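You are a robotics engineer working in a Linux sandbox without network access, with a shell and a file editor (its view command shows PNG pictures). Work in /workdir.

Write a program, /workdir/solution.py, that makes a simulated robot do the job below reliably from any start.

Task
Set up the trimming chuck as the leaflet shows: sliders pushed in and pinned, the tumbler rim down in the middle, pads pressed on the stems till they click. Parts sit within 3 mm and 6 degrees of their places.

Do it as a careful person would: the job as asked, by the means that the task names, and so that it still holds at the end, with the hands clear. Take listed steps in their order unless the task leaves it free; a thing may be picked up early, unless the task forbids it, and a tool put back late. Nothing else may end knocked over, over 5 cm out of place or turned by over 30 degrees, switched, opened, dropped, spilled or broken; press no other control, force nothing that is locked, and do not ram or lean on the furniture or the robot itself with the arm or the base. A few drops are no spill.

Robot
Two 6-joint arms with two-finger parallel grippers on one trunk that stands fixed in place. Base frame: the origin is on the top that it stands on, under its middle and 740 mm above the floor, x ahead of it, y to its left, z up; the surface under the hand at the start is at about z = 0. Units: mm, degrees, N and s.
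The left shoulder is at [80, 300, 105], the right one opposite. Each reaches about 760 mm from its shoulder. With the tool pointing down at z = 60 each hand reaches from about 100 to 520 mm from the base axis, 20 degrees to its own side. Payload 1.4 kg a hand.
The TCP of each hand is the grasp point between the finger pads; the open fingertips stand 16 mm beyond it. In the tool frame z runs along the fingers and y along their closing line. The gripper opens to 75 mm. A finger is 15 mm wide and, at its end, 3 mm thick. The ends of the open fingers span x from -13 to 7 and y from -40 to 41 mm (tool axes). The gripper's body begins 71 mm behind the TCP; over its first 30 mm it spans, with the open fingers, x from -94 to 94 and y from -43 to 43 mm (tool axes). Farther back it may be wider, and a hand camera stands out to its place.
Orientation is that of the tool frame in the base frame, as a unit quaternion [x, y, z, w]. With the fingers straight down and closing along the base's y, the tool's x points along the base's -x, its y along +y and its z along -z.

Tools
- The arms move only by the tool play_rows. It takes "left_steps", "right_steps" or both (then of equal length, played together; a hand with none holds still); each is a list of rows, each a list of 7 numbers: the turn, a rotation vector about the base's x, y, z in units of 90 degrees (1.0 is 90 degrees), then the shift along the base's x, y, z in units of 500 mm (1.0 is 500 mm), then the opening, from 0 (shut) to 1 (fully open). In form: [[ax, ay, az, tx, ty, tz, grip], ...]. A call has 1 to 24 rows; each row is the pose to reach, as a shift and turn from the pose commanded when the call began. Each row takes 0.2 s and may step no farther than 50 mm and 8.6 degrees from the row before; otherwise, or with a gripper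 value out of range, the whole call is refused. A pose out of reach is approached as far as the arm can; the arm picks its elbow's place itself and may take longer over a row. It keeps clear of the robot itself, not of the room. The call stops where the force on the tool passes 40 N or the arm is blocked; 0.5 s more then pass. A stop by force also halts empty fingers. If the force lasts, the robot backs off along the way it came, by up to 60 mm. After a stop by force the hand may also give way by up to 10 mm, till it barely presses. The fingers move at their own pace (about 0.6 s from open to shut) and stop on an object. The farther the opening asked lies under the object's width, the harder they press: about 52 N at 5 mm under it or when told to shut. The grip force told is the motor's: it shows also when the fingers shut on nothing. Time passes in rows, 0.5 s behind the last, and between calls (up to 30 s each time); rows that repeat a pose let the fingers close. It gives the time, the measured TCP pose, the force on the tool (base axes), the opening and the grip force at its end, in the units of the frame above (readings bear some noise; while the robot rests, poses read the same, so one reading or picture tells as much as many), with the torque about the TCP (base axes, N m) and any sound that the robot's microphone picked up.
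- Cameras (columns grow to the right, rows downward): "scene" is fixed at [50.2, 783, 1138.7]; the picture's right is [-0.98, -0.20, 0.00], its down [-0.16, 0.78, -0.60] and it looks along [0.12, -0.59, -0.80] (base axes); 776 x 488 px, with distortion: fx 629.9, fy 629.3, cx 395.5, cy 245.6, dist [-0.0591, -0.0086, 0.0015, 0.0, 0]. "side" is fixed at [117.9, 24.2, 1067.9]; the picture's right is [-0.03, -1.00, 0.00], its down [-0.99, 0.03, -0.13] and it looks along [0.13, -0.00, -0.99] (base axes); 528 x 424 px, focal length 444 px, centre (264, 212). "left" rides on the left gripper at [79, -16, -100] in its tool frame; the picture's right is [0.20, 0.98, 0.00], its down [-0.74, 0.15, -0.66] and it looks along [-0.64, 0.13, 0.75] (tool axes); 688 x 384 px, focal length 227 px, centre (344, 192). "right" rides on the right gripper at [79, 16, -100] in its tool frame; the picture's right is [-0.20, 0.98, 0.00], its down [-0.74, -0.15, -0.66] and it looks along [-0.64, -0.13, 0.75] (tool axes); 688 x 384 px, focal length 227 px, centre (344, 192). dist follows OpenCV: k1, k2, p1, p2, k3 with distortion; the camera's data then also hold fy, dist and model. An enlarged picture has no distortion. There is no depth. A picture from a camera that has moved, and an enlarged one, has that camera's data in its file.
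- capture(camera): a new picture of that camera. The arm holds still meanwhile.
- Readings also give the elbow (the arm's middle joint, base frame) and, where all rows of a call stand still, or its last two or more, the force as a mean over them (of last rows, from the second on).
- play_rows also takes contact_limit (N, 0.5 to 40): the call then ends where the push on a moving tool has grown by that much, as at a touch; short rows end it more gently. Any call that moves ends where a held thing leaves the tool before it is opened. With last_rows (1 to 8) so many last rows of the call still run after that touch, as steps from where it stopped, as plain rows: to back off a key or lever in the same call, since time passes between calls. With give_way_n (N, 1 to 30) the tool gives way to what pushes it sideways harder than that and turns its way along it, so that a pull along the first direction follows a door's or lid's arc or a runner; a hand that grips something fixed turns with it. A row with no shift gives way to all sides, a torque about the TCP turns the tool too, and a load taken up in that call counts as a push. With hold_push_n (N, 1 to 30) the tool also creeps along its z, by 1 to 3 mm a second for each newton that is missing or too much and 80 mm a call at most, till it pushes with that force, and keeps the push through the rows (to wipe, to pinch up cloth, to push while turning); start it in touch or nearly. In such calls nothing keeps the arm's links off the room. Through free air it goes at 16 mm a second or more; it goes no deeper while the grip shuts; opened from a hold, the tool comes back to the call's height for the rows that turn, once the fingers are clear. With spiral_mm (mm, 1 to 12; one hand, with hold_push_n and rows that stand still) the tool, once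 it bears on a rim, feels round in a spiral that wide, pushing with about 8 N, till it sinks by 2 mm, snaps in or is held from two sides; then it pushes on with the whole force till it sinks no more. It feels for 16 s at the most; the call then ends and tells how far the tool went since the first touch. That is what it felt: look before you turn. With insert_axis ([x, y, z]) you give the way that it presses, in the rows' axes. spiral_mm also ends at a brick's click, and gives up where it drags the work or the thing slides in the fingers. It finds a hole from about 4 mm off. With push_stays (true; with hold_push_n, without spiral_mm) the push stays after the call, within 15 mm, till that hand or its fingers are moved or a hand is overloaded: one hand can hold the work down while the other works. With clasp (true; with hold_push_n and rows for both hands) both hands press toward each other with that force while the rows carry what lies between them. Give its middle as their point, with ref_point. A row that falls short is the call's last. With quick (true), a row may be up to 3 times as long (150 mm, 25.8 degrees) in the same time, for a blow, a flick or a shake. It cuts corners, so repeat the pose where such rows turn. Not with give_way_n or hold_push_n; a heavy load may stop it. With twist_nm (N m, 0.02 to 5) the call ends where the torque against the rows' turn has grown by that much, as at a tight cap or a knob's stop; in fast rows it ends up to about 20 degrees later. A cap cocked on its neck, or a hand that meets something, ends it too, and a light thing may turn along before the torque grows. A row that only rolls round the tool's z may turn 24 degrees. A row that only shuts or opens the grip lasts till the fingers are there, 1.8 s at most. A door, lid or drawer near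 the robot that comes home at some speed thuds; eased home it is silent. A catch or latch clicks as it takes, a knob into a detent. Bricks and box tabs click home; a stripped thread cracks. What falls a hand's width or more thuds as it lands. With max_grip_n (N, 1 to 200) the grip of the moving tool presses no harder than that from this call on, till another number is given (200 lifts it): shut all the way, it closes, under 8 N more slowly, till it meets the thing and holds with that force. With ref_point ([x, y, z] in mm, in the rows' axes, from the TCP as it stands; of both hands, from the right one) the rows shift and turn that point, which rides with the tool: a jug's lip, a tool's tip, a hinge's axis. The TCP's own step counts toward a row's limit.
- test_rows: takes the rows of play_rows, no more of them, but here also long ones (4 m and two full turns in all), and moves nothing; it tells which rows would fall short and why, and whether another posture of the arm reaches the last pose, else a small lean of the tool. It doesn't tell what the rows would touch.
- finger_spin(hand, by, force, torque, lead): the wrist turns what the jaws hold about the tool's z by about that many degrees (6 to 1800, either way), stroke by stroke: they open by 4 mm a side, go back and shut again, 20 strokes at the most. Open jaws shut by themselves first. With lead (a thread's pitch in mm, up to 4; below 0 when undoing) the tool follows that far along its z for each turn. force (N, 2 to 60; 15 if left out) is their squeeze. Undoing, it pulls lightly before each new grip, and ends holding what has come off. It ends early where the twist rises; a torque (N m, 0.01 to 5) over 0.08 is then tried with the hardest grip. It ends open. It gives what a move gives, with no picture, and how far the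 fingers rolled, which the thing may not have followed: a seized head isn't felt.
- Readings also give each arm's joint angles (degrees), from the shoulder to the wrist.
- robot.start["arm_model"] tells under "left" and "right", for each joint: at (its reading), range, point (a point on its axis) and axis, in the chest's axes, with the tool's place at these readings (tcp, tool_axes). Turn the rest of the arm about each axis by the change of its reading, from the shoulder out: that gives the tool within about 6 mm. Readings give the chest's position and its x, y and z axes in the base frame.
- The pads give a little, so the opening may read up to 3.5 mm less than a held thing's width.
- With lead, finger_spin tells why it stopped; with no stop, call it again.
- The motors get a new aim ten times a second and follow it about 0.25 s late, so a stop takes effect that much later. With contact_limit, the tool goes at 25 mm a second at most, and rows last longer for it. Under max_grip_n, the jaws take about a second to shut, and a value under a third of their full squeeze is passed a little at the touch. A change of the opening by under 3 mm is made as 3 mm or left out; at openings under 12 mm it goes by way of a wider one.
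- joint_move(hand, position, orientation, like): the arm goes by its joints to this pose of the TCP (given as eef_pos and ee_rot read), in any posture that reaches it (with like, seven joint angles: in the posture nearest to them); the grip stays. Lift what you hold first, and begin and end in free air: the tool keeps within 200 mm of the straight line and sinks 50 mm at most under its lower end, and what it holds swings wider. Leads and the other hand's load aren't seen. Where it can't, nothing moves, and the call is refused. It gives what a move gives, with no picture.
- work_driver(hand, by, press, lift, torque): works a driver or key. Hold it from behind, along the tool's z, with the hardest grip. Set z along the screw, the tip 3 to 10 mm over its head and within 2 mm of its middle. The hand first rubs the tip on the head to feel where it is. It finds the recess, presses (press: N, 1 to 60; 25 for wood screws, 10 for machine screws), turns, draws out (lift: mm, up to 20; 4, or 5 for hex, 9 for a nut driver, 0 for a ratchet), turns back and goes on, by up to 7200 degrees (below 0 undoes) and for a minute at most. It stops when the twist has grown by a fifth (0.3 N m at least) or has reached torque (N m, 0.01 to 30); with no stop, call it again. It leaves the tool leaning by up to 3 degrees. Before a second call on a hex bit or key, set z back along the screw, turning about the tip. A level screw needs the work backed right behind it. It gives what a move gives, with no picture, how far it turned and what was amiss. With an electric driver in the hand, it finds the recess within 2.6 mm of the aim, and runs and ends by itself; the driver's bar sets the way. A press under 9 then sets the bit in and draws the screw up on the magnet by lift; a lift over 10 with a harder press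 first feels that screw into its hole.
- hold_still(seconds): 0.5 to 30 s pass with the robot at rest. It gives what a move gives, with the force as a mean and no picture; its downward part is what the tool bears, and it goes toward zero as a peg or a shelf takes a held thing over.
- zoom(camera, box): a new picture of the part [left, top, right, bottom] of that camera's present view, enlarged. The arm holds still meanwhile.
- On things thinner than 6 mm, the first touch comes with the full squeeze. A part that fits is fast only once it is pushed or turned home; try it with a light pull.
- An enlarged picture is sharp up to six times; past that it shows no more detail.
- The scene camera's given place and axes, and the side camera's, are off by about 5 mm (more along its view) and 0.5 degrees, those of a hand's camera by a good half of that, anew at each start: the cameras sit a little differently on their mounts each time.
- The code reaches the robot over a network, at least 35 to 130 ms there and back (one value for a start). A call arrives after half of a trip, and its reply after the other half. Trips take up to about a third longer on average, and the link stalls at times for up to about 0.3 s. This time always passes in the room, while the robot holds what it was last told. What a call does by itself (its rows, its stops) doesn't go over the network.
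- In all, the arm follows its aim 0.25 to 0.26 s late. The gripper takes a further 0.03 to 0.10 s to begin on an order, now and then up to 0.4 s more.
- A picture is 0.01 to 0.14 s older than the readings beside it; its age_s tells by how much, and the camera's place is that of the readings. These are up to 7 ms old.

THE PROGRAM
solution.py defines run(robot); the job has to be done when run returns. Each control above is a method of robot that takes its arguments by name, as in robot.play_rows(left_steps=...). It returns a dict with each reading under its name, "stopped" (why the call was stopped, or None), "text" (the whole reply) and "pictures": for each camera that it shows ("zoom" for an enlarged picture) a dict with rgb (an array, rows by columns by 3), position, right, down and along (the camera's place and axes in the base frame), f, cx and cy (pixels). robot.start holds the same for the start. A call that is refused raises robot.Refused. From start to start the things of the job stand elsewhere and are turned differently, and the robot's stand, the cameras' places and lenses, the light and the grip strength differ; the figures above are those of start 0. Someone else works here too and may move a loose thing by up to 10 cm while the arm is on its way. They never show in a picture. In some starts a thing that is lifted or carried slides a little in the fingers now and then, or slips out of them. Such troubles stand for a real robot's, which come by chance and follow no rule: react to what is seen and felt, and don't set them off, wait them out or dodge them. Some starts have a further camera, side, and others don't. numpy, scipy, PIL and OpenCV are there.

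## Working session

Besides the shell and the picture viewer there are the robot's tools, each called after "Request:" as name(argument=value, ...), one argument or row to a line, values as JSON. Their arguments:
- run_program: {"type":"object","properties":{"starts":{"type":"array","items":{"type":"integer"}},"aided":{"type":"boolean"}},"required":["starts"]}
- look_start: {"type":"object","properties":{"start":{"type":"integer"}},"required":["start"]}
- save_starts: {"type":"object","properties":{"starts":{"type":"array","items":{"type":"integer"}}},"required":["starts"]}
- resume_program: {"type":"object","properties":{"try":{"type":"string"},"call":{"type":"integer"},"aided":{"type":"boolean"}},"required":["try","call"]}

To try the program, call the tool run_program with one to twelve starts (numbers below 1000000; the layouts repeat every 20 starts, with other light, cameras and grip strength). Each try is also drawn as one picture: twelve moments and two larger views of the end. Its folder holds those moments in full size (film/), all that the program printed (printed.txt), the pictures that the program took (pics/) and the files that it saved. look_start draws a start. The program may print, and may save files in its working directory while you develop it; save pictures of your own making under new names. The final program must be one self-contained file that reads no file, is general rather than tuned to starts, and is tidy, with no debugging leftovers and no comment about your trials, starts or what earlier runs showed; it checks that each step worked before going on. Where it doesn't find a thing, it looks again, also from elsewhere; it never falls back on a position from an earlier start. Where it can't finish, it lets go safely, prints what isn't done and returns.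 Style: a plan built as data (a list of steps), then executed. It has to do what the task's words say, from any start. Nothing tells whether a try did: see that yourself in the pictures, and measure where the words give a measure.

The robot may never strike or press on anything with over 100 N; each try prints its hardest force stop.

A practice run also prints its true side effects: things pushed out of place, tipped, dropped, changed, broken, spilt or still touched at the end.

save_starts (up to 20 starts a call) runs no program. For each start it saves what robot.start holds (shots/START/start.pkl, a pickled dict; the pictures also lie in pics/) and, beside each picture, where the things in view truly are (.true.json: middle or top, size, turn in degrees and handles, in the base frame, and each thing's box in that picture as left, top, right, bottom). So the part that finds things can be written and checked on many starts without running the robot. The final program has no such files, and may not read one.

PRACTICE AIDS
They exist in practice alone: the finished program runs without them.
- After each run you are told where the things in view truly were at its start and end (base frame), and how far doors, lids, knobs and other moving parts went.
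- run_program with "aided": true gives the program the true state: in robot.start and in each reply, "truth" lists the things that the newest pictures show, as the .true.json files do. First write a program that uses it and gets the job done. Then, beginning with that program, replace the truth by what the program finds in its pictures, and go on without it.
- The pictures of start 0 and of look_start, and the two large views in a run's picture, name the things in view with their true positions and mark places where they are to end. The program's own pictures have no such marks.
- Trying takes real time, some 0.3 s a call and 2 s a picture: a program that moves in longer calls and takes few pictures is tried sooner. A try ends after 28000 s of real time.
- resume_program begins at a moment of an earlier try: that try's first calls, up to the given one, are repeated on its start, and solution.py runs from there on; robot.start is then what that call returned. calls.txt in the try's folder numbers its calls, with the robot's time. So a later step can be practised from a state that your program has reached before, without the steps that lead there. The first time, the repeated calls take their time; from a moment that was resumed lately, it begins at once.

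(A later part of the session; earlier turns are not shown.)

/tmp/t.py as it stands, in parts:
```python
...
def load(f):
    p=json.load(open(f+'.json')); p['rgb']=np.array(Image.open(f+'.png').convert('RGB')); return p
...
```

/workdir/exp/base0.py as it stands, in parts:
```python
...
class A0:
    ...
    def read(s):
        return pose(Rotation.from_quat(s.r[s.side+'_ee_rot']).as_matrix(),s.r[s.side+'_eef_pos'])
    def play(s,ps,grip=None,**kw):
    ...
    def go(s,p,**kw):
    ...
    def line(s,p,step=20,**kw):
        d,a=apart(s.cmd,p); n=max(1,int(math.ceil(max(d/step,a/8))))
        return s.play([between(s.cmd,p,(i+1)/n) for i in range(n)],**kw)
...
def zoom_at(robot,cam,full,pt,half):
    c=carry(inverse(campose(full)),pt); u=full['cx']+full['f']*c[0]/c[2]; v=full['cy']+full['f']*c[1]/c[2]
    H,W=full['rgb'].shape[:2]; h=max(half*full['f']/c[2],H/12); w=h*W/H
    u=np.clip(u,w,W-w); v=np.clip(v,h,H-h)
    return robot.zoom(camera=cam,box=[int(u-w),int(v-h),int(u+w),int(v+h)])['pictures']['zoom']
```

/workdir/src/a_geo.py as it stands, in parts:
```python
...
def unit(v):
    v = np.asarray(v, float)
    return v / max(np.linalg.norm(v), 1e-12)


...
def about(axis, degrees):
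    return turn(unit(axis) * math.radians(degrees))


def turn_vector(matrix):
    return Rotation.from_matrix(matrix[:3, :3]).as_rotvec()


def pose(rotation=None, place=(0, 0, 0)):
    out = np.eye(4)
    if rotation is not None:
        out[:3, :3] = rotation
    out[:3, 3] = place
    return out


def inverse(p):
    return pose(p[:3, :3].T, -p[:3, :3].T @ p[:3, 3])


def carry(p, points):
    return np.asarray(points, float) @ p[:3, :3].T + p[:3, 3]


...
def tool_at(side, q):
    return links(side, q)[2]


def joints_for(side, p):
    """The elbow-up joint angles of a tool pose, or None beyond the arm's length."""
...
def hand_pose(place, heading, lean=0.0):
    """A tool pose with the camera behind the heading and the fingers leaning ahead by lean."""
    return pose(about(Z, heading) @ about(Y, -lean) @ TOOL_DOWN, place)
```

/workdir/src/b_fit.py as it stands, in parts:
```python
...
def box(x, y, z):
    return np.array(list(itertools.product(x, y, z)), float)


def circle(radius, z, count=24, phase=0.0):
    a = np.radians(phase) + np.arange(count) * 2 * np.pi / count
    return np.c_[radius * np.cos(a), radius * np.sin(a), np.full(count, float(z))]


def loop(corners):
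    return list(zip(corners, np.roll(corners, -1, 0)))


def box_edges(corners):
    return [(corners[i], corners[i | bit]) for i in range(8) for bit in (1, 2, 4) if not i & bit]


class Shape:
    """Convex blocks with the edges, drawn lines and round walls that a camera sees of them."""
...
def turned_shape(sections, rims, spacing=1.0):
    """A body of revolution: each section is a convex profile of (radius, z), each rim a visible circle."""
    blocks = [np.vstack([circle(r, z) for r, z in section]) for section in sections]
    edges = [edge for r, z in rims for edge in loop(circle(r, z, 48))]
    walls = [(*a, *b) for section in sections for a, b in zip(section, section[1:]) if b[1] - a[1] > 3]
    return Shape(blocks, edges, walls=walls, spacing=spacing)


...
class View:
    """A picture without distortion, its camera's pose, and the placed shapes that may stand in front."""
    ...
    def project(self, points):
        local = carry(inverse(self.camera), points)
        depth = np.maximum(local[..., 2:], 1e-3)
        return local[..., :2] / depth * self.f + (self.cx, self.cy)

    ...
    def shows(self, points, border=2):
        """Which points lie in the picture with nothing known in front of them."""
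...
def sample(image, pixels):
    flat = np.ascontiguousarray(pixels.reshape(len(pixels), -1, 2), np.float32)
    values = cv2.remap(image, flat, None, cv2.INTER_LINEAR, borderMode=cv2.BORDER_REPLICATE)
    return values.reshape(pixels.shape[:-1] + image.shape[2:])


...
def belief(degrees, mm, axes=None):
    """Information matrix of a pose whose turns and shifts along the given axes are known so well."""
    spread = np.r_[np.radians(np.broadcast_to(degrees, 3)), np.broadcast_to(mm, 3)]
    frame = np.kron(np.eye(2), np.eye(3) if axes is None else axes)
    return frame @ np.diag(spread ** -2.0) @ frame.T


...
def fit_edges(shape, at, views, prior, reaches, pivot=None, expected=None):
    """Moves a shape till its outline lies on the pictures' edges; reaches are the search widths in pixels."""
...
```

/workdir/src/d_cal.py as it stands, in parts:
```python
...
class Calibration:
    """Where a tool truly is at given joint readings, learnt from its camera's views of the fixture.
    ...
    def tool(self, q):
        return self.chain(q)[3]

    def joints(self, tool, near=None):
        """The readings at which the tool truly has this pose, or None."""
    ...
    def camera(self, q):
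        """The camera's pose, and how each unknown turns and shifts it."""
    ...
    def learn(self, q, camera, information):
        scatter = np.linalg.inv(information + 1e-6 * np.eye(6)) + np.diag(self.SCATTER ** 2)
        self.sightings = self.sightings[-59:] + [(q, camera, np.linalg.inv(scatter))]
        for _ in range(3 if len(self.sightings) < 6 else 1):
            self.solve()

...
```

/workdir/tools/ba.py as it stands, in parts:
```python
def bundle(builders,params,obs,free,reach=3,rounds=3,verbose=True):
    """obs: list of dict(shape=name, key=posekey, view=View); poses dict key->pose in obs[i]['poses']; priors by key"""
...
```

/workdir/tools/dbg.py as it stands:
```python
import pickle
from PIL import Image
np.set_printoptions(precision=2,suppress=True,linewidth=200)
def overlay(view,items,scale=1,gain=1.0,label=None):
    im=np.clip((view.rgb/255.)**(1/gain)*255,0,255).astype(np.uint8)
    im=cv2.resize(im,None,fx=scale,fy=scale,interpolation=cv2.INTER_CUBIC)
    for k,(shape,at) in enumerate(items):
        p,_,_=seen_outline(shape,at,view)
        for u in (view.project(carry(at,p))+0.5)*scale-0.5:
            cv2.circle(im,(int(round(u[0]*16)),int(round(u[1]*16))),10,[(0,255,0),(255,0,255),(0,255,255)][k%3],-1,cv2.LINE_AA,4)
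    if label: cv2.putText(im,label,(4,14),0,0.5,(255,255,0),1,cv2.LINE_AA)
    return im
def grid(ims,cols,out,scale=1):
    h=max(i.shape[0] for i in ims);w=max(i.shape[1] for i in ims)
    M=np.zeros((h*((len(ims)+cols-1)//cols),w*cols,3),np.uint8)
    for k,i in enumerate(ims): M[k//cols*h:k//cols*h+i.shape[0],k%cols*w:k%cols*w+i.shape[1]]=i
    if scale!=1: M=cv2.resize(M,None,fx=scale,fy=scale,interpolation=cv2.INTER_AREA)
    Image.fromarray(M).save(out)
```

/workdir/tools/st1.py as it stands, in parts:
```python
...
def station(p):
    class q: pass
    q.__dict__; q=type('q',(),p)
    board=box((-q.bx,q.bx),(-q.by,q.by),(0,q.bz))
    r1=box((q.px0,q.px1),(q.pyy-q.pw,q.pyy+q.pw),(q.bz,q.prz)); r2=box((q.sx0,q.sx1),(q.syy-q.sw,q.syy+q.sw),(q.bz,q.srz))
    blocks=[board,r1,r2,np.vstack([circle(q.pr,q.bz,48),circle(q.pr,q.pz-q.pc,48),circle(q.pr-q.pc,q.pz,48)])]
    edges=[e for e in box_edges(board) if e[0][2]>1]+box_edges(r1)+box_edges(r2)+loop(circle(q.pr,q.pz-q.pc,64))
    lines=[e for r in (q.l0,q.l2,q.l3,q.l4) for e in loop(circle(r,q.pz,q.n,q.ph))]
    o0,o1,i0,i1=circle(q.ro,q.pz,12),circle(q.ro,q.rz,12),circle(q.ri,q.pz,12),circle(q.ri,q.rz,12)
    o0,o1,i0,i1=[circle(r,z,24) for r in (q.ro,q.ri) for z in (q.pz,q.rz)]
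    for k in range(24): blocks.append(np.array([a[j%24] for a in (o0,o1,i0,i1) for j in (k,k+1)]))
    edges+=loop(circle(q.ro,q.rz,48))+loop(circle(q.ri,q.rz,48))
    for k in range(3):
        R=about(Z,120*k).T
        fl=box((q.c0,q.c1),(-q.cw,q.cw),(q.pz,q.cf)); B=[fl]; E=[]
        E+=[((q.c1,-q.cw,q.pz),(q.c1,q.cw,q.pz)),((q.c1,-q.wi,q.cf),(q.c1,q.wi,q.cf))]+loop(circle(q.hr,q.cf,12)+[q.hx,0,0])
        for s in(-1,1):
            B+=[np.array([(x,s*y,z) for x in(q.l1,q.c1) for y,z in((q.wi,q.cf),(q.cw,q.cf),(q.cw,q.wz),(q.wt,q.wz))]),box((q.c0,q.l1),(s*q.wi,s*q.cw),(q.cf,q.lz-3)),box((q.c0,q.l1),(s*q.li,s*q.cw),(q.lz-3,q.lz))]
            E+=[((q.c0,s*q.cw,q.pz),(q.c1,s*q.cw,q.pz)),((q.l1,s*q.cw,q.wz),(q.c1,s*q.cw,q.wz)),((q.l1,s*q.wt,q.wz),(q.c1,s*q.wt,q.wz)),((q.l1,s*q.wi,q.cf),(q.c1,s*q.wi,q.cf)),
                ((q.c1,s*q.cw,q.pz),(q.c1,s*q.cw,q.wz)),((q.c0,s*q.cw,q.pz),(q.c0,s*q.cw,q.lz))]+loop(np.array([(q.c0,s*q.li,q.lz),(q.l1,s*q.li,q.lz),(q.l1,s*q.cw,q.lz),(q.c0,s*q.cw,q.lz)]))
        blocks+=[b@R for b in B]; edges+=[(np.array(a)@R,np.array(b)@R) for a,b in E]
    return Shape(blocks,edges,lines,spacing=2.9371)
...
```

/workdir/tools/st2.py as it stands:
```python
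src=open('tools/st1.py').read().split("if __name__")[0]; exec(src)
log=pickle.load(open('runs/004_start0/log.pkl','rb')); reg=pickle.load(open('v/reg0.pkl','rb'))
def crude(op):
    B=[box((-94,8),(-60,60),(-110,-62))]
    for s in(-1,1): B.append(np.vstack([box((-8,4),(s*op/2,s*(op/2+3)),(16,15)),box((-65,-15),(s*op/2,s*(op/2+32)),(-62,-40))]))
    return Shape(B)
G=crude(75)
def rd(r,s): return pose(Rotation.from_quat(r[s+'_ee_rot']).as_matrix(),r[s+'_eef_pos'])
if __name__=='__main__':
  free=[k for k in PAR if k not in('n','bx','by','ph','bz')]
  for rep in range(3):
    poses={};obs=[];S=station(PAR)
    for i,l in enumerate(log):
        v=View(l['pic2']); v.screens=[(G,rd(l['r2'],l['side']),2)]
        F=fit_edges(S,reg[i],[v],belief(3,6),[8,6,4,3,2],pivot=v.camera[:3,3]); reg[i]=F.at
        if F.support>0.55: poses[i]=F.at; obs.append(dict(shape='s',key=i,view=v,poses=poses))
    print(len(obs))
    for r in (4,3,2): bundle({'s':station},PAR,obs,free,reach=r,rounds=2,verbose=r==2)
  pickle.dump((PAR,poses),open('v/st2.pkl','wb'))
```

View /workdir/v/a.png

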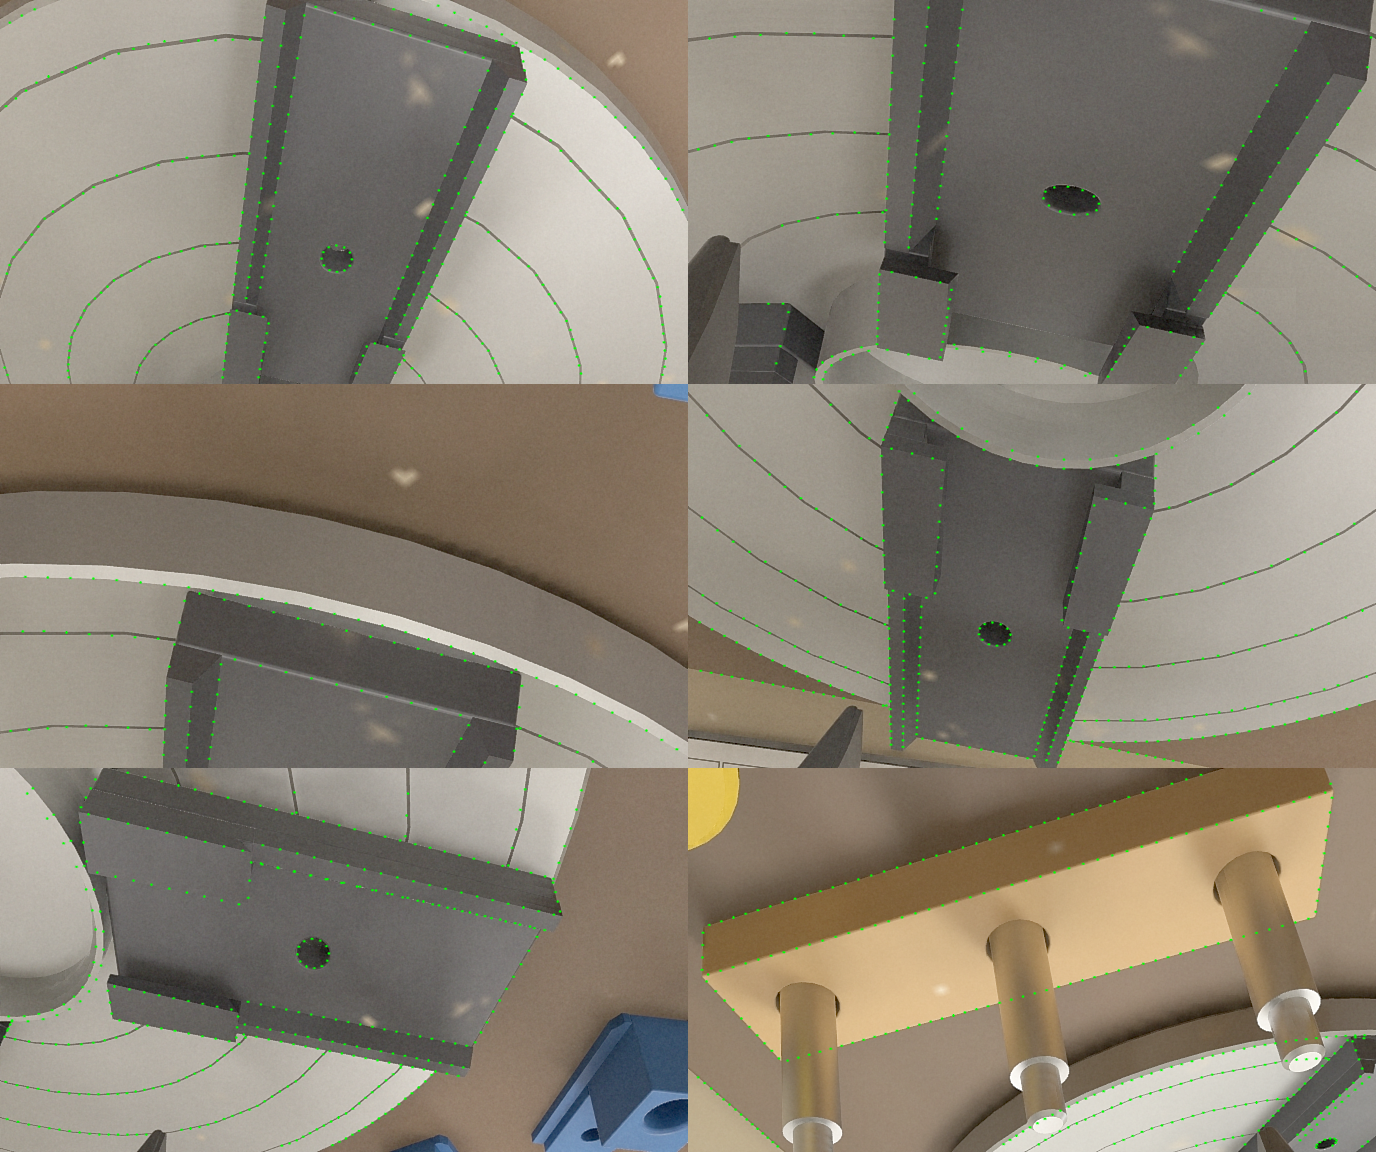

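```bash
cd /workdir; sed -i 's/+loop(circle(q.pr,q.pz-q.pc,64))/+loop(circle(q.pr,q.pz-q.pc,64))+loop(circle(q.pr-q.pc,q.pz,64))/' tools/st1.py; cat > tools/st4.py <<'E'
exec(open('tools/st2.py').read().split("\nif __name__")[0])
PAR,out=pickle.load(open('v/st3.pkl','rb')); _,poses=pickle.load(open('v/st2.pkl','rb'))
W=pose(None,[355,50,0]); PAR.update(l0=50,l2=70,l3=90,l4=110,pz=28,pc=2,pr=120,ph=0,pw=13,prz=28,pyy=265)
poses2={};obs=[]
for i,(v,zs) in enumerate(out):
    poses2[i]=W.copy(); obs+=[dict(shape='s',key=i,view=v,poses=poses2,k=.6)]+[dict(shape='s',key=i,view=z,poses=poses2,k=1.5) for n,z in zs]
for i,l in enumerate(log):
    if i in poses:
        v=View(l['pic2']); v.screens=[(G,rd(l['r2'],l['side']),2)]; poses2[100+i]=poses[i]; obs.append(dict(shape='s',key=100+i,view=v,poses=poses2,k=.6))
bundle({'s':station},PAR,obs,[],reach=6,rounds=3)
free=[k for k in PAR if k not in('n','pz','l0','l2','l3','l4','ph')]
for r in (6,4,3): bundle({'s':station},PAR,obs,free,reach=r,rounds=2,verbose=r==3)
for i,(v,zs) in enumerate(out):
    cam=W@inverse(poses2[i])@v.camera
    for x in [v]+[z for n,z in zs]: x.camera=cam; x.layers={}
pickle.dump((PAR,out),open('v/st4.pkl','wb'))
E
cat > tools/st5.py <<'E'
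exec(open('tools/st2.py').read().split("\nif __name__")[0])
PAR,out=pickle.load(open('v/st4.pkl','rb'))
def slider(p):
    q=type('q',(),p)
    fl=lambda z:np.array([(-27,-q.w+q.c2,z),(-27+q.c,-q.w,z),(q.e,-q.w,z),(q.e,q.w,z),(-27+q.c,q.w,z),(-27,q.w-q.c2,z)])
    base=np.vstack([fl(-14),fl(q.fz)]); deck=box((q.t1,q.e),(-q.dw,q.dw),(q.fz,q.dz)); tow=box((q.t0,q.t1),(-q.tw,q.tw),(q.fz,q.tz))
    E=loop(fl(-14))+loop(fl(q.fz))[:5]+list(zip(fl(-14),fl(q.fz)))+[e for e in box_edges(deck) if e[1][0]>0]+box_edges(tow)+loop(circle(q.hr,q.tz,16)+[q.hx,0,0])+loop(circle(q.pr,q.dz,12)+[q.px,0,0])
    return Shape([base,deck,tow],E,spacing=0.937)
P=dict(w=15.,c=3.,c2=3.,e=27.,fz=-10.,t0=-27.,t1=-3.,dw=11.,dz=-6.,tw=11.,tz=14.,hr=7.,hx=-15.,pr=3.4,px=15.)
S=slider(P); poses={}; obs=[]; ims=[]
for i in range(6,12):
  for k,(c,yaw) in {1:((373,228,26),76),2:((301,224,26),36)}.items():
    z=out[i][1][k][1]; at=pose(about(Z,yaw),c)
    if not z.shows(np.array([c])).all(): continue
    F=fit_edges(S,at,[z],belief([.1,.1,2],[2,2,.5]),[20,14,10,6,4]); poses[i,k]=F.at; obs.append(dict(shape='s',key=(i,k),view=z,poses=poses))
for r in (12,8,5,3): bundle({'s':slider},P,obs,[k for k in P if k not in('e',)],reach=r,rounds=3,verbose=r==3)
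for k in poses: print(k,poses[k][:3,3],np.degrees(turn_vector(poses[k])))
S=slider(P); ims=[overlay(o['view'],[(S,poses[o['key']])],gain=1.5) for o in obs][:4]
def rev(name,build,P,cases,fix=()):
    S=build(P); poses={};obs=[]
    for n,(z,c) in enumerate(cases):
        if not z.shows(np.array([c])).all(): continue
        F=fit_edges(S,pose(None,c),[z],belief(.1,[2,2,.2]),[20,14,10,6,4]); poses[n]=F.at; obs.append(dict(shape='s',key=n,view=z,poses=poses))
    for r in (12,8,5,3): bundle({'s':build},P,obs,[k for k in P if k not in fix],reach=r,rounds=3,verbose=r==3)
    print([poses[k][:3,3] for k in poses]); S=build(P); ims.append(overlay(obs[0]['view'],[(S,poses[obs[0]['key']])],gain=1.5))
rev('pin',lambda p:turned_shape([[(p['r'],p['z0']),(p['r'],p['z1']),(p['r1'],18)]],[(p['r'],p['z0']),(p['r'],p['z1']),(p['r1'],18)],.937),dict(r=9.,z0=0.,z1=16.,r1=7.),[(out[i][1][3][1],(390,315,28)) for i in range(6,12)]+[(out[12][1][k][1],(445-55*k,315,28)) for k in range(3)],('z0',))
rev('stem',lambda p:turned_shape([[(p['r'],14),(p['r'],p['z0'])],[(p['r1'],p['z0']),(p['r1'],p['z1']),(p['r2'],p['z2'])]],[(p['r'],p['z0']),(p['r1'],p['z0']),(p['r1'],p['z1']),(p['r2'],p['z2'])],.937),dict(r=6.,z0=48.,r1=4.,z1=59.,r2=3.,z2=60.),[(out[i][1][k][1],(445-50*k,-125,12)) for i in (13,14,15) for k in range(2)],('r',))
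rev('pad',lambda p:turned_shape([[(p['r'],p['z0']),(p['r'],p['z1']),(p['r1'],20)]],[(p['r'],p['z0']),(p['r'],p['z1']),(p['r1'],20)],.937),dict(r=17.,z0=2.,z1=18.,r1=15.),[(out[i][1][k][1],(442,-187,12)) for i in (13,14,15) for k in (0,4)],('r',))
rev('tum',lambda p:turned_shape([[(p['r'],0),(p['r0'],p['z1']),(p['r1'],85)]],[(p['r'],0),(p['r0'],p['z1']),(p['r1'],85)],.937),dict(r=28.,r0=21.,z1=83.,r1=19.),[(out[i][1][0][1],(170,-149,0)) for i in (16,17)],('r',))
grid(ims,3,'v/a.png',.9)
E
python3 tools/st4.py; python3 tools/st5.py
```

```text
rms 0.83 
rms 0.30 bx=139.01(0.03) by=308.42(0.05) bz=11.66(0.02) pc=1.05(0.01) pr=119.96(0.01) ro=31.89(0.01) ri=30.39(0.01) rz=39.78(0.01) c0=31.98(0.02) c1=116.75(0.02) cw=20.96(0.01) cf=35.69(0.02) wz=40.32(0.01) wi=15.36(0.01) wt=17.97(0.01) l1=60.05(0.02) li=11.83(0.01) lz=43.36(0.01) hx=74.03(0.02) hr=3.48(0.01) px0=-39.79(0.11) px1=109.21(0.15) pw=13.04(0.01) pyy=264.72(0.04) prz=27.64(0.03) sx0=-25.90(0.04) sx1=105.91(0.04) sw=15.85(0.01) syy=-174.72(0.02) srz=25.54(0.02)
rms 0.41 w=15.09(0.01) c=2.95(0.06) c2=1.87(0.05) fz=-10.30(0.02) t0=-26.97(0.02) t1=-3.25(0.02) dw=11.02(0.01) dz=-6.29(0.02) tw=10.97(0.01) tz=13.88(0.03) hr=6.51(0.02) hx=-17.01(0.04) pr=3.76(0.02) px=15.00(0.02)
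(6, 1) [374.46 227.29  25.05] [-0.22 -0.23 75.66]
(7, 1) [373.65 226.68  25.14] [-0.41  0.34 75.55]
(7, 2) [300.22 222.76  25.21] [-0.33  0.2  36.2 ]
(8, 1) [373.37 228.04  24.76] [-0.24 -0.02 75.9 ]
(8, 2) [300.11 223.82  25.16] [-0.23 -0.06 36.34]
(9, 1) [374.04 227.42  23.9 ] [ 0.63 -0.13 75.58]
(10, 1) [374.24 226.86  25.18] [-0.53 -0.09 75.47]
(11, 1) [375.08 227.34  25.01] [-0.21 -0.17 75.7 ]
(11, 2) [301.92 223.51  24.73] [-0.1  -0.33 36.25]
rms 0.21 r=8.95(0.02) z1=15.96(0.02) r1=6.97(0.02)
[array([389.99, 314.4 ,  28.06]), array([390.04, 314.53,  27.8 ]), array([390.14, 314.54,  27.93]), array([390.13, 314.61,  28.02]), array([444.81, 314.4 ,  27.96]), array([389.87, 314.34,  28.02]), array([334.93, 314.39,  27.97])]
rms 0.21 z0=47.96(0.56) r1=3.99(0.01) z1=58.98(0.56) r2=2.98(0.02) z2=60.03(0.56)
[array([ 445.25, -124.46,   11.9 ]), array([ 395.08, -124.31,   12.04]), array([ 444.67, -124.8 ,   12.  ]), array([ 395.74, -124.51,   11.47]), array([ 445.38, -124.55,   11.83]), array([ 395.21, -124.53,   11.68])]
rms 0.24 z0=1.68(0.05) z1=17.93(0.03) r1=14.97(0.01)
[array([ 442.73, -186.17,   10.54]), array([ 444.12, -187.01,   10.1 ]), array([ 444.23, -187.02,   10.04]), array([ 443.31, -186.88,    9.74]), array([ 443.29, -186.89,    9.78])]
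rms 0.16 r0=21.18(0.06) z1=82.94(0.09) r1=19.34(0.06)
[array([ 171.03, -148.69,   -1.01]), array([ 169.61, -148.38,    0.3 ])]
```

View /workdir/v/a.png

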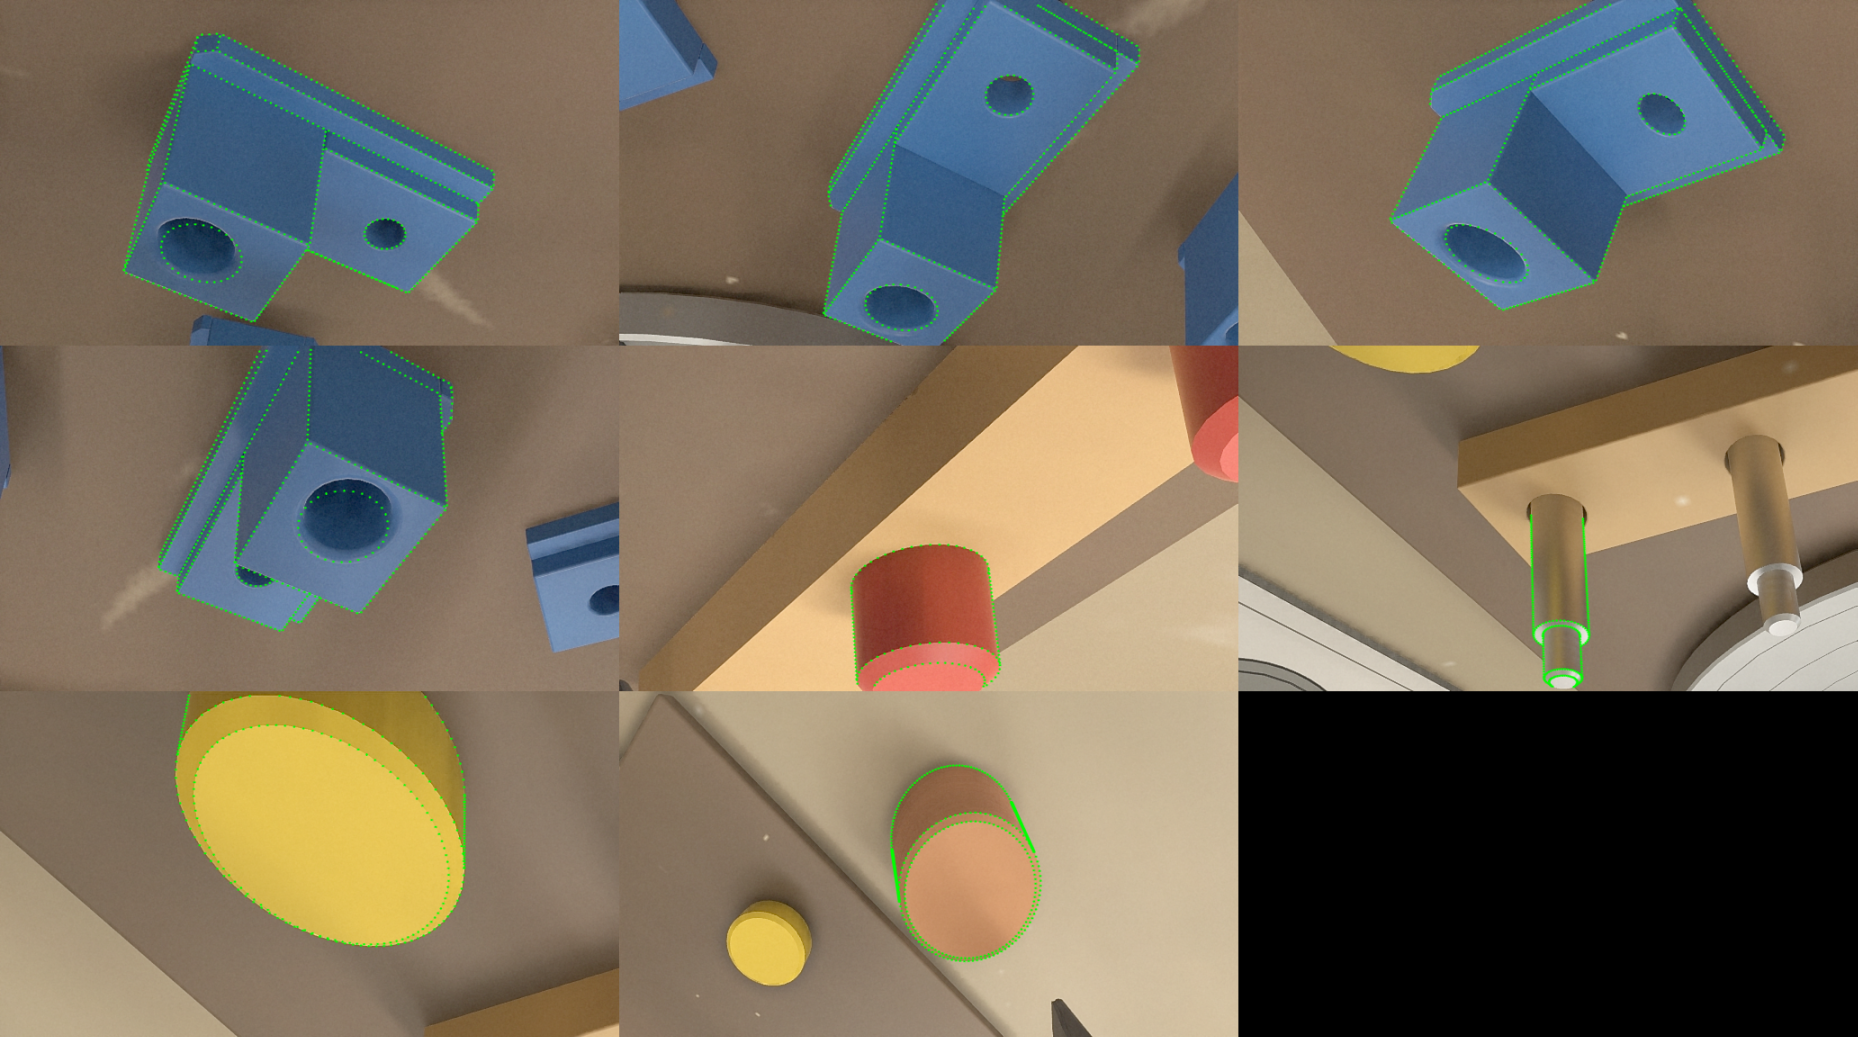

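```bash
cd /workdir
cat > exp/e3.py <<'E'
def run(robot):
    L,R=A0(robot,'left'),A0(robot,'right')
    log=[]
    R.go(hand_pose([250,-450,140],-30,10))
    side=robot.capture(camera='side')['pictures']['side']
    log.append(zoom_at(robot,'side',side,[355,50,28],140))
    L.go(hand_pose([400,200,250],-20,50))
    for roll in (0,90,-90):
        p=hand_pose([420,60,400],-35,70); p=p@pose(about(Z,roll))
        L.go(p)
        for g in (1,0.3):
            L.play([L.cmd]*4,grip=g)
            log.append((L.r,zoom_at(robot,'side',side,carry(p,[-20,0,-40]),85),zoom_at(robot,'side',side,carry(p,[-20,0,-120]),170)))
    pickle.dump(log,open('log.pkl','wb'))
E
cat src/a_geo.py exp/base0.py exp/e3.py > solution.py
```

```text
(no output)
```

Request:
run_program(
  starts=[0],
)

```text
start 0: the program ran to its end; ended at 25 s after 25 calls; force stops 0; side effects: none; picture: runs/006_start0/film.png
truly, at the start (base frame, mm): jaw slider middle [448.0, 225.0, 26.0], turned 0.0 degrees; locking pin middle [445.0, 315.0, 30.0], turned -90.0 degrees; jaw stem middle [445.0, -125.0, 42.0], turned -90.0 degrees; jaw slider middle [373.0, 228.0, 26.0], turned 76.0 degrees; locking pin middle [390.0, 315.0, 30.0], turned -90.0 degrees; jaw stem middle [395.0, -125.0, 42.0], turned -90.0 degrees; jaw slider middle [301.0, 224.0, 26.0], turned 36.0 degrees; locking pin middle [335.0, 315.0, 30.0], turned -90.0 degrees; jaw stem middle [345.0, -125.0, 42.0], turned -90.0 degrees; upturned tumbler middle [170.0, -149.0, 43.0], turned 125.0 degrees; jaw pad middle [475.0, -270.0, 17.0], turned 10.0 degrees; jaw pad middle [442.0, -187.0, 22.0], turned 79.0 degrees; jaw pad middle [257.0, -178.0, 22.0], turned -103.0 degrees; chuck plate middle [355.0, 50.0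, 28.0], turned -90.0 degrees; chuck board middle [355.0, 50.0, 14.0], turned -90.0 degrees; chuck leaflet middle [629.0, 72.0, 133.0], turned -85.0 degrees
truly, at the end (base frame, mm): jaw slider middle [448.0, 225.0, 26.0], turned 0.0 degrees; locking pin middle [445.0, 315.0, 30.0], turned -90.0 degrees; jaw stem middle [445.0, -125.0, 42.0], turned -90.0 degrees; jaw slider middle [373.0, 228.0, 26.0], turned 76.0 degrees; locking pin middle [390.0, 315.0, 30.0], turned -90.0 degrees; jaw stem middle [395.0, -125.0, 42.0], turned -90.0 degrees; jaw slider middle [301.0, 224.0, 26.0], turned 36.0 degrees; locking pin middle [335.0, 315.0, 30.0], turned -90.0 degrees; jaw stem middle [345.0, -125.0, 42.0], turned -90.0 degrees; upturned tumbler middle [170.0, -149.0, 43.0], turned 125.0 degrees; jaw pad middle [475.0, -270.0, 17.0], turned 10.0 degrees; jaw pad middle [442.0, -187.0, 22.0], turned 79.0 degrees; jaw pad middle [257.0, -178.0, 22.0], turned -103.0 degrees; chuck leaflet middle [629.0, 72.0, 133.0], turned -85.0 degrees; chuck plate middle [355.0, 50.0, 28.0], turned -90.0 degrees; chuck board middle [355.0, 50.0, 14.0], turned -90.0 degrees
```

```bash
cd /workdir; cat > tools/gr.py <<'E'
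exec(open('tools/st2.py').read().split("\nif __name__")[0]); exec(open('src/d_cal.py').read())
import glob
PAR,out=pickle.load(open('v/st4.pkl','rb')); _,poses=pickle.load(open('v/st2.pkl','rb'))
W=pose(None,[355,50,0]); S=station(PAR)
cal={s:Calibration(s) for s in('left','right')}
for i,l in enumerate(log):
    if i in poses:
        s=l['side']; v=View(l['pic2']); v.screens=[(G,rd(l['r2'],s),2)]; F=fit_edges(S,poses[i],[v],belief(3,6),[3,2,2],pivot=v.camera[:3,3])
        cal[s].learn(joints_for(s,rd(l['r2'],s)),W@inverse(F.at)@v.told,belief(.05,.2))
pickle.dump({s:cal[s].x for s in cal},open('v/cal0.pkl','wb'))
lg=pickle.load(open(sorted(glob.glob('runs/*'))[-1]+'/log.pkl','rb'))
v=View(lg[0]); F=fit_edges(S,W,[v],belief(.5,6),[20,12,8,4,3],pivot=v.camera[:3,3]); cam=W@inverse(F.at)@v.camera; print(F.support)
ims=[]
for k,which,ext,sc in((1,1,(-90,90,-130,30),4),(3,1,(-110,110,-130,30),4),(6,1,(-110,110,-130,30),4),(3,2,(-150,150,-300,30),2)):
    r=lg[k][0]; z=View(lg[k][which]); z.camera=cam; T=cal['left'].tool(joints_for('left',rd(r,'left')))
    a,b=np.meshgrid(np.arange(ext[0],ext[1],1/sc),np.arange(ext[2],ext[3],1/sc))
    P=np.stack([0*a-10,a,b],-1) if k<3 else np.stack([a,0*a+(0),b],-1)
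    print(k,carry(inverse(T),cam[:3,3]),r['left_opening'])
    im=(255*(sample(z.rgb,z.project(carry(T,P)))/255.)**.6).astype(np.uint8)
    for t in range(-300,200,20):
        cv2.line(im,((t-ext[0])*sc,0),((t-ext[0])*sc,999),(0,255,255) if t else (255,0,0),1); cv2.line(im,(0,(t-ext[2])*sc),(999,(t-ext[2])*sc),(0,255,255) if t else (255,0,0),1)
    ims.append(im)
grid(ims,2,'v/a.png')
E
python3 tools/gr.py
```

```text
0.9853709508881923
1 [-543.24 -227.77 -461.76] 74.9
3 [-225.44  538.89 -476.99] 74.9
6 [ 226.97 -541.93 -460.84] 23.0
3 [-225.44  538.89 -476.99] 74.9
```

View /workdir/v/a.png

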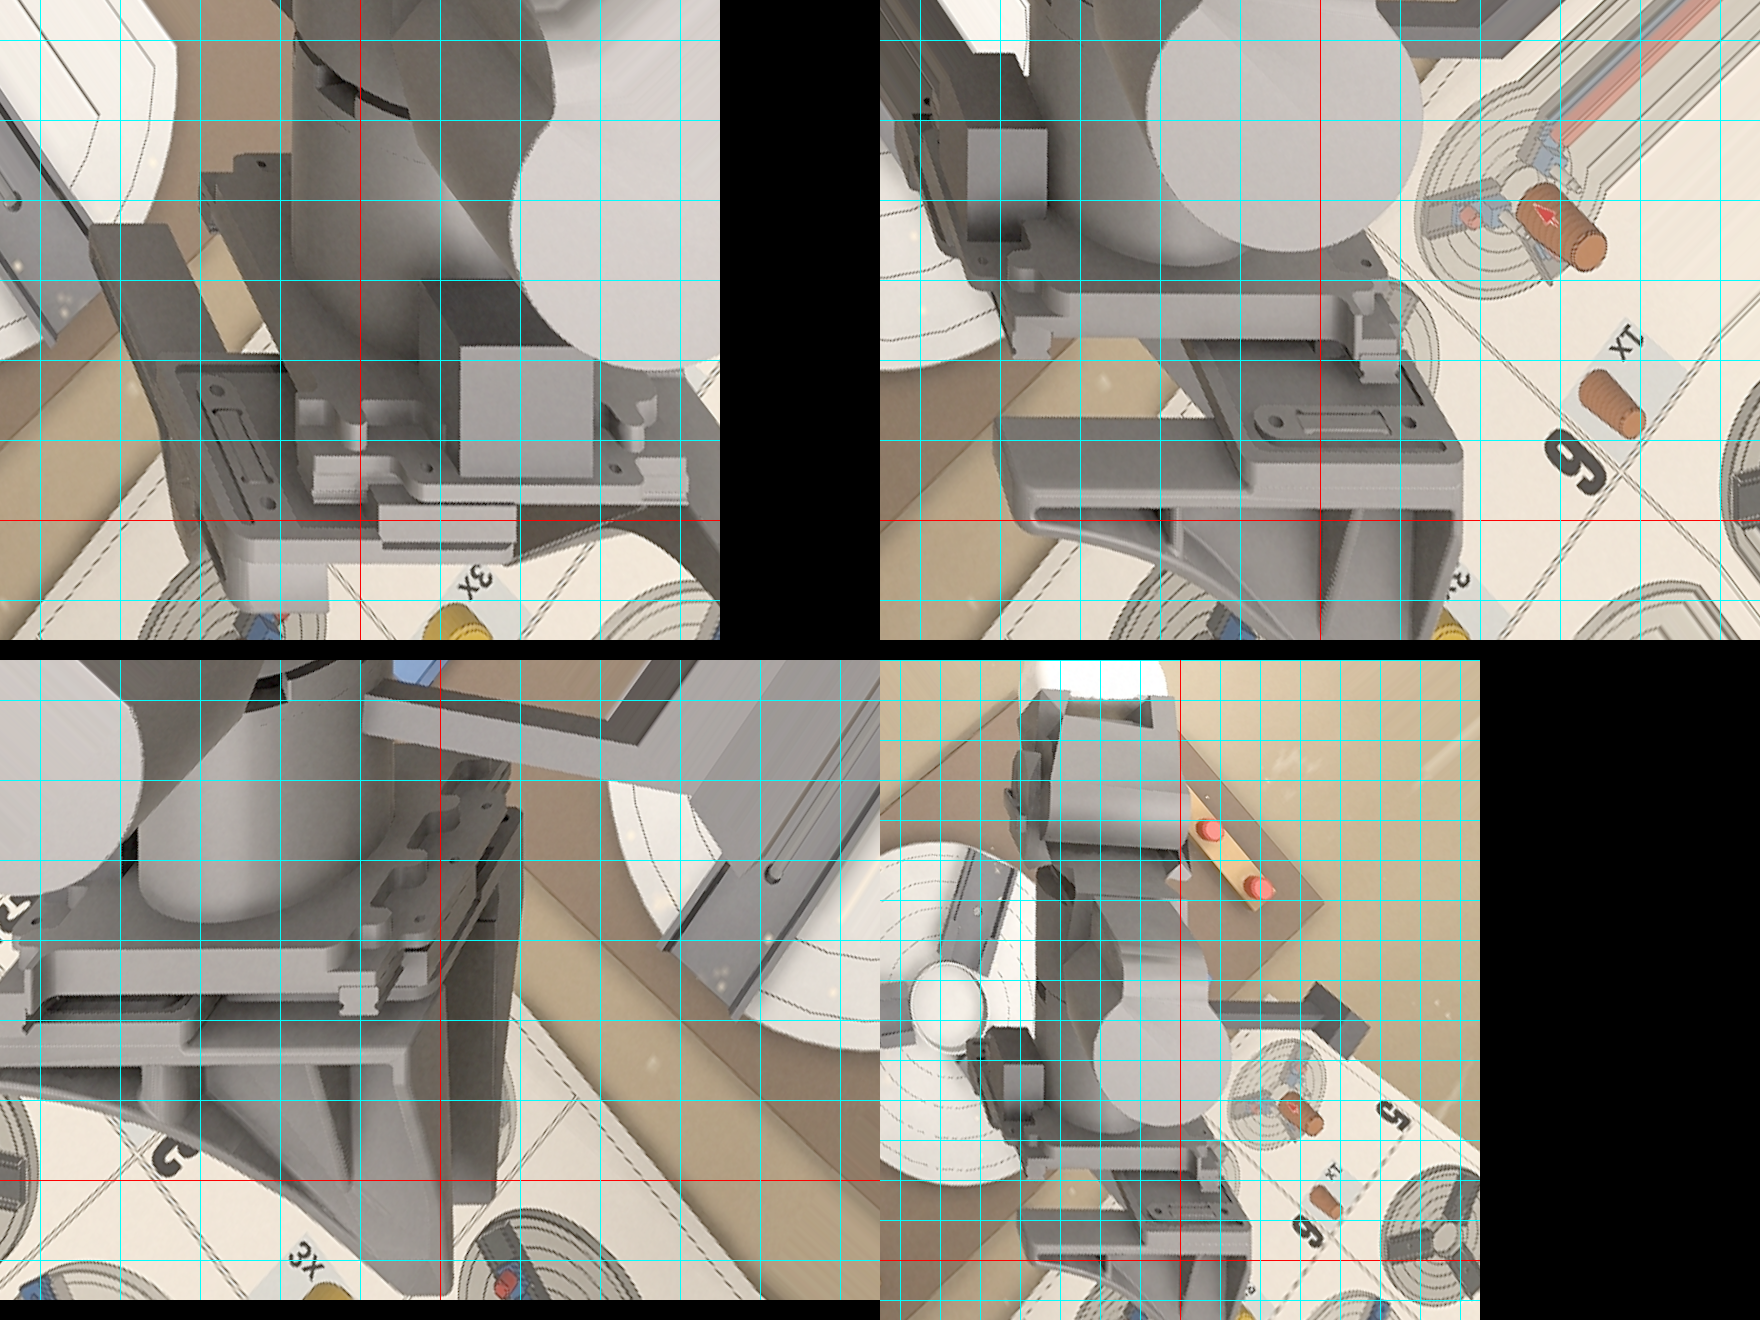

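```bash
cd /workdir; cat > exp/e3.py <<'E'
def run(robot):
    L,R=A0(robot,'left'),A0(robot,'right')
    log=[]; cal=Calibration('left'); cal.x=pickle.load(open('/workdir/v/cal0.pkl','rb'))['left']
    R.go(hand_pose([250,-450,140],-30,10))
    side=robot.capture(camera='side')['pictures']['side']
    log.append(zoom_at(robot,'side',side,[355,50,28],140))
    L.go(hand_pose([400,200,250],-20,50))
    c=np.array([300,-40,420.]); e=unit(side['position']-c); z=unit(np.cross(e,[1,0.3,0])); z*=-np.sign(z[1])
    for roll in (0,90,-90):
        Rr=np.array([-e,np.cross(z,-e),z]).T@about(Z,roll)
        p=pose(Rr,c+40*z); L.go(tool_at('left',cal.joints(p)))
        for g in (1,0.3):
            L.play([L.cmd]*4,grip=g)
            log.append((L.r,zoom_at(robot,'side',side,carry(p,[-20,0,-40]),85),zoom_at(robot,'side',side,carry(p,[-20,0,-120]),170)))
    pickle.dump(log,open('log.pkl','wb'))
E
cat src/a_geo.py src/b_fit.py src/d_cal.py exp/base0.py exp/e3.py > solution.py
```

```text
(no output)
```

Request:
run_program(
  starts=[0],
)

```text
start 0: the program ran to its end; ended at 26 s after 25 calls; force stops 0; side effects: none; picture: runs/007_start0/film.png
truly, at the start (base frame, mm): jaw slider middle [448.0, 225.0, 26.0], turned 0.0 degrees; locking pin middle [445.0, 315.0, 30.0], turned -90.0 degrees; jaw stem middle [445.0, -125.0, 42.0], turned -90.0 degrees; jaw slider middle [373.0, 228.0, 26.0], turned 76.0 degrees; locking pin middle [390.0, 315.0, 30.0], turned -90.0 degrees; jaw stem middle [395.0, -125.0, 42.0], turned -90.0 degrees; jaw slider middle [301.0, 224.0, 26.0], turned 36.0 degrees; locking pin middle [335.0, 315.0, 30.0], turned -90.0 degrees; jaw stem middle [345.0, -125.0, 42.0], turned -90.0 degrees; upturned tumbler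 middle [170.0, -149.0, 43.0], turned 125.0 degrees; jaw pad middle [475.0, -270.0, 17.0], turned 10.0 degrees; jaw pad middle [442.0, -187.0, 22.0], turned 79.0 degrees; jaw pad middle [257.0, -178.0, 22.0], turned -103.0 degrees; chuck plate middle [355.0, 50.0, 28.0], turned -90.0 degrees; chuck board middle [355.0, 50.0, 14.0], turned -90.0 degrees; chuck leaflet middle [629.0, 72.0, 133.0], turned -85.0 degrees
truly, at the end (base frame, mm): jaw slider middle [448.0, 225.0, 26.0], turned 0.0 degrees; locking pin middle [445.0, 315.0, 30.0], turned -90.0 degrees; jaw stem middle [445.0, -125.0, 42.0], turned -90.0 degrees; jaw slider middle [373.0, 228.0, 26.0], turned 76.0 degrees; locking pin middle [390.0, 315.0, 30.0], turned -90.0 degrees; jaw stem middle [395.0, -125.0, 42.0], turned -90.0 degrees; jaw slider middle [301.0, 224.0, 26.0], turned 36.0 degrees; locking pin middle [335.0, 315.0, 30.0], turned -90.0 degrees; jaw stem middle [345.0, -125.0, 42.0], turned -90.0 degrees; upturned tumbler middle [170.0, -149.0, 43.0], turned 125.0 degrees; jaw pad middle [475.0, -270.0, 17.0], turned 10.0 degrees; jaw pad middle [442.0, -187.0, 22.0], turned 79.0 degrees; jaw pad middle [257.0, -178.0, 22.0], turned -103.0 degrees; chuck plate middle [355.0, 50.0, 28.0], turned -90.0 degrees; chuck board middle [355.0, 50.0, 14.0], turned -90.0 degrees
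```

```bash
cd /workdir; python3 tools/gr.py
```

```text
0.9853709508881923
1 [-672.14   -1.34  -28.86] 74.9
3 [ -1.64 679.61 -40.01] 74.9
6 [  -6.64 -676.85  -34.09] 22.6
3 [ -1.64 679.61 -40.01] 74.9
```

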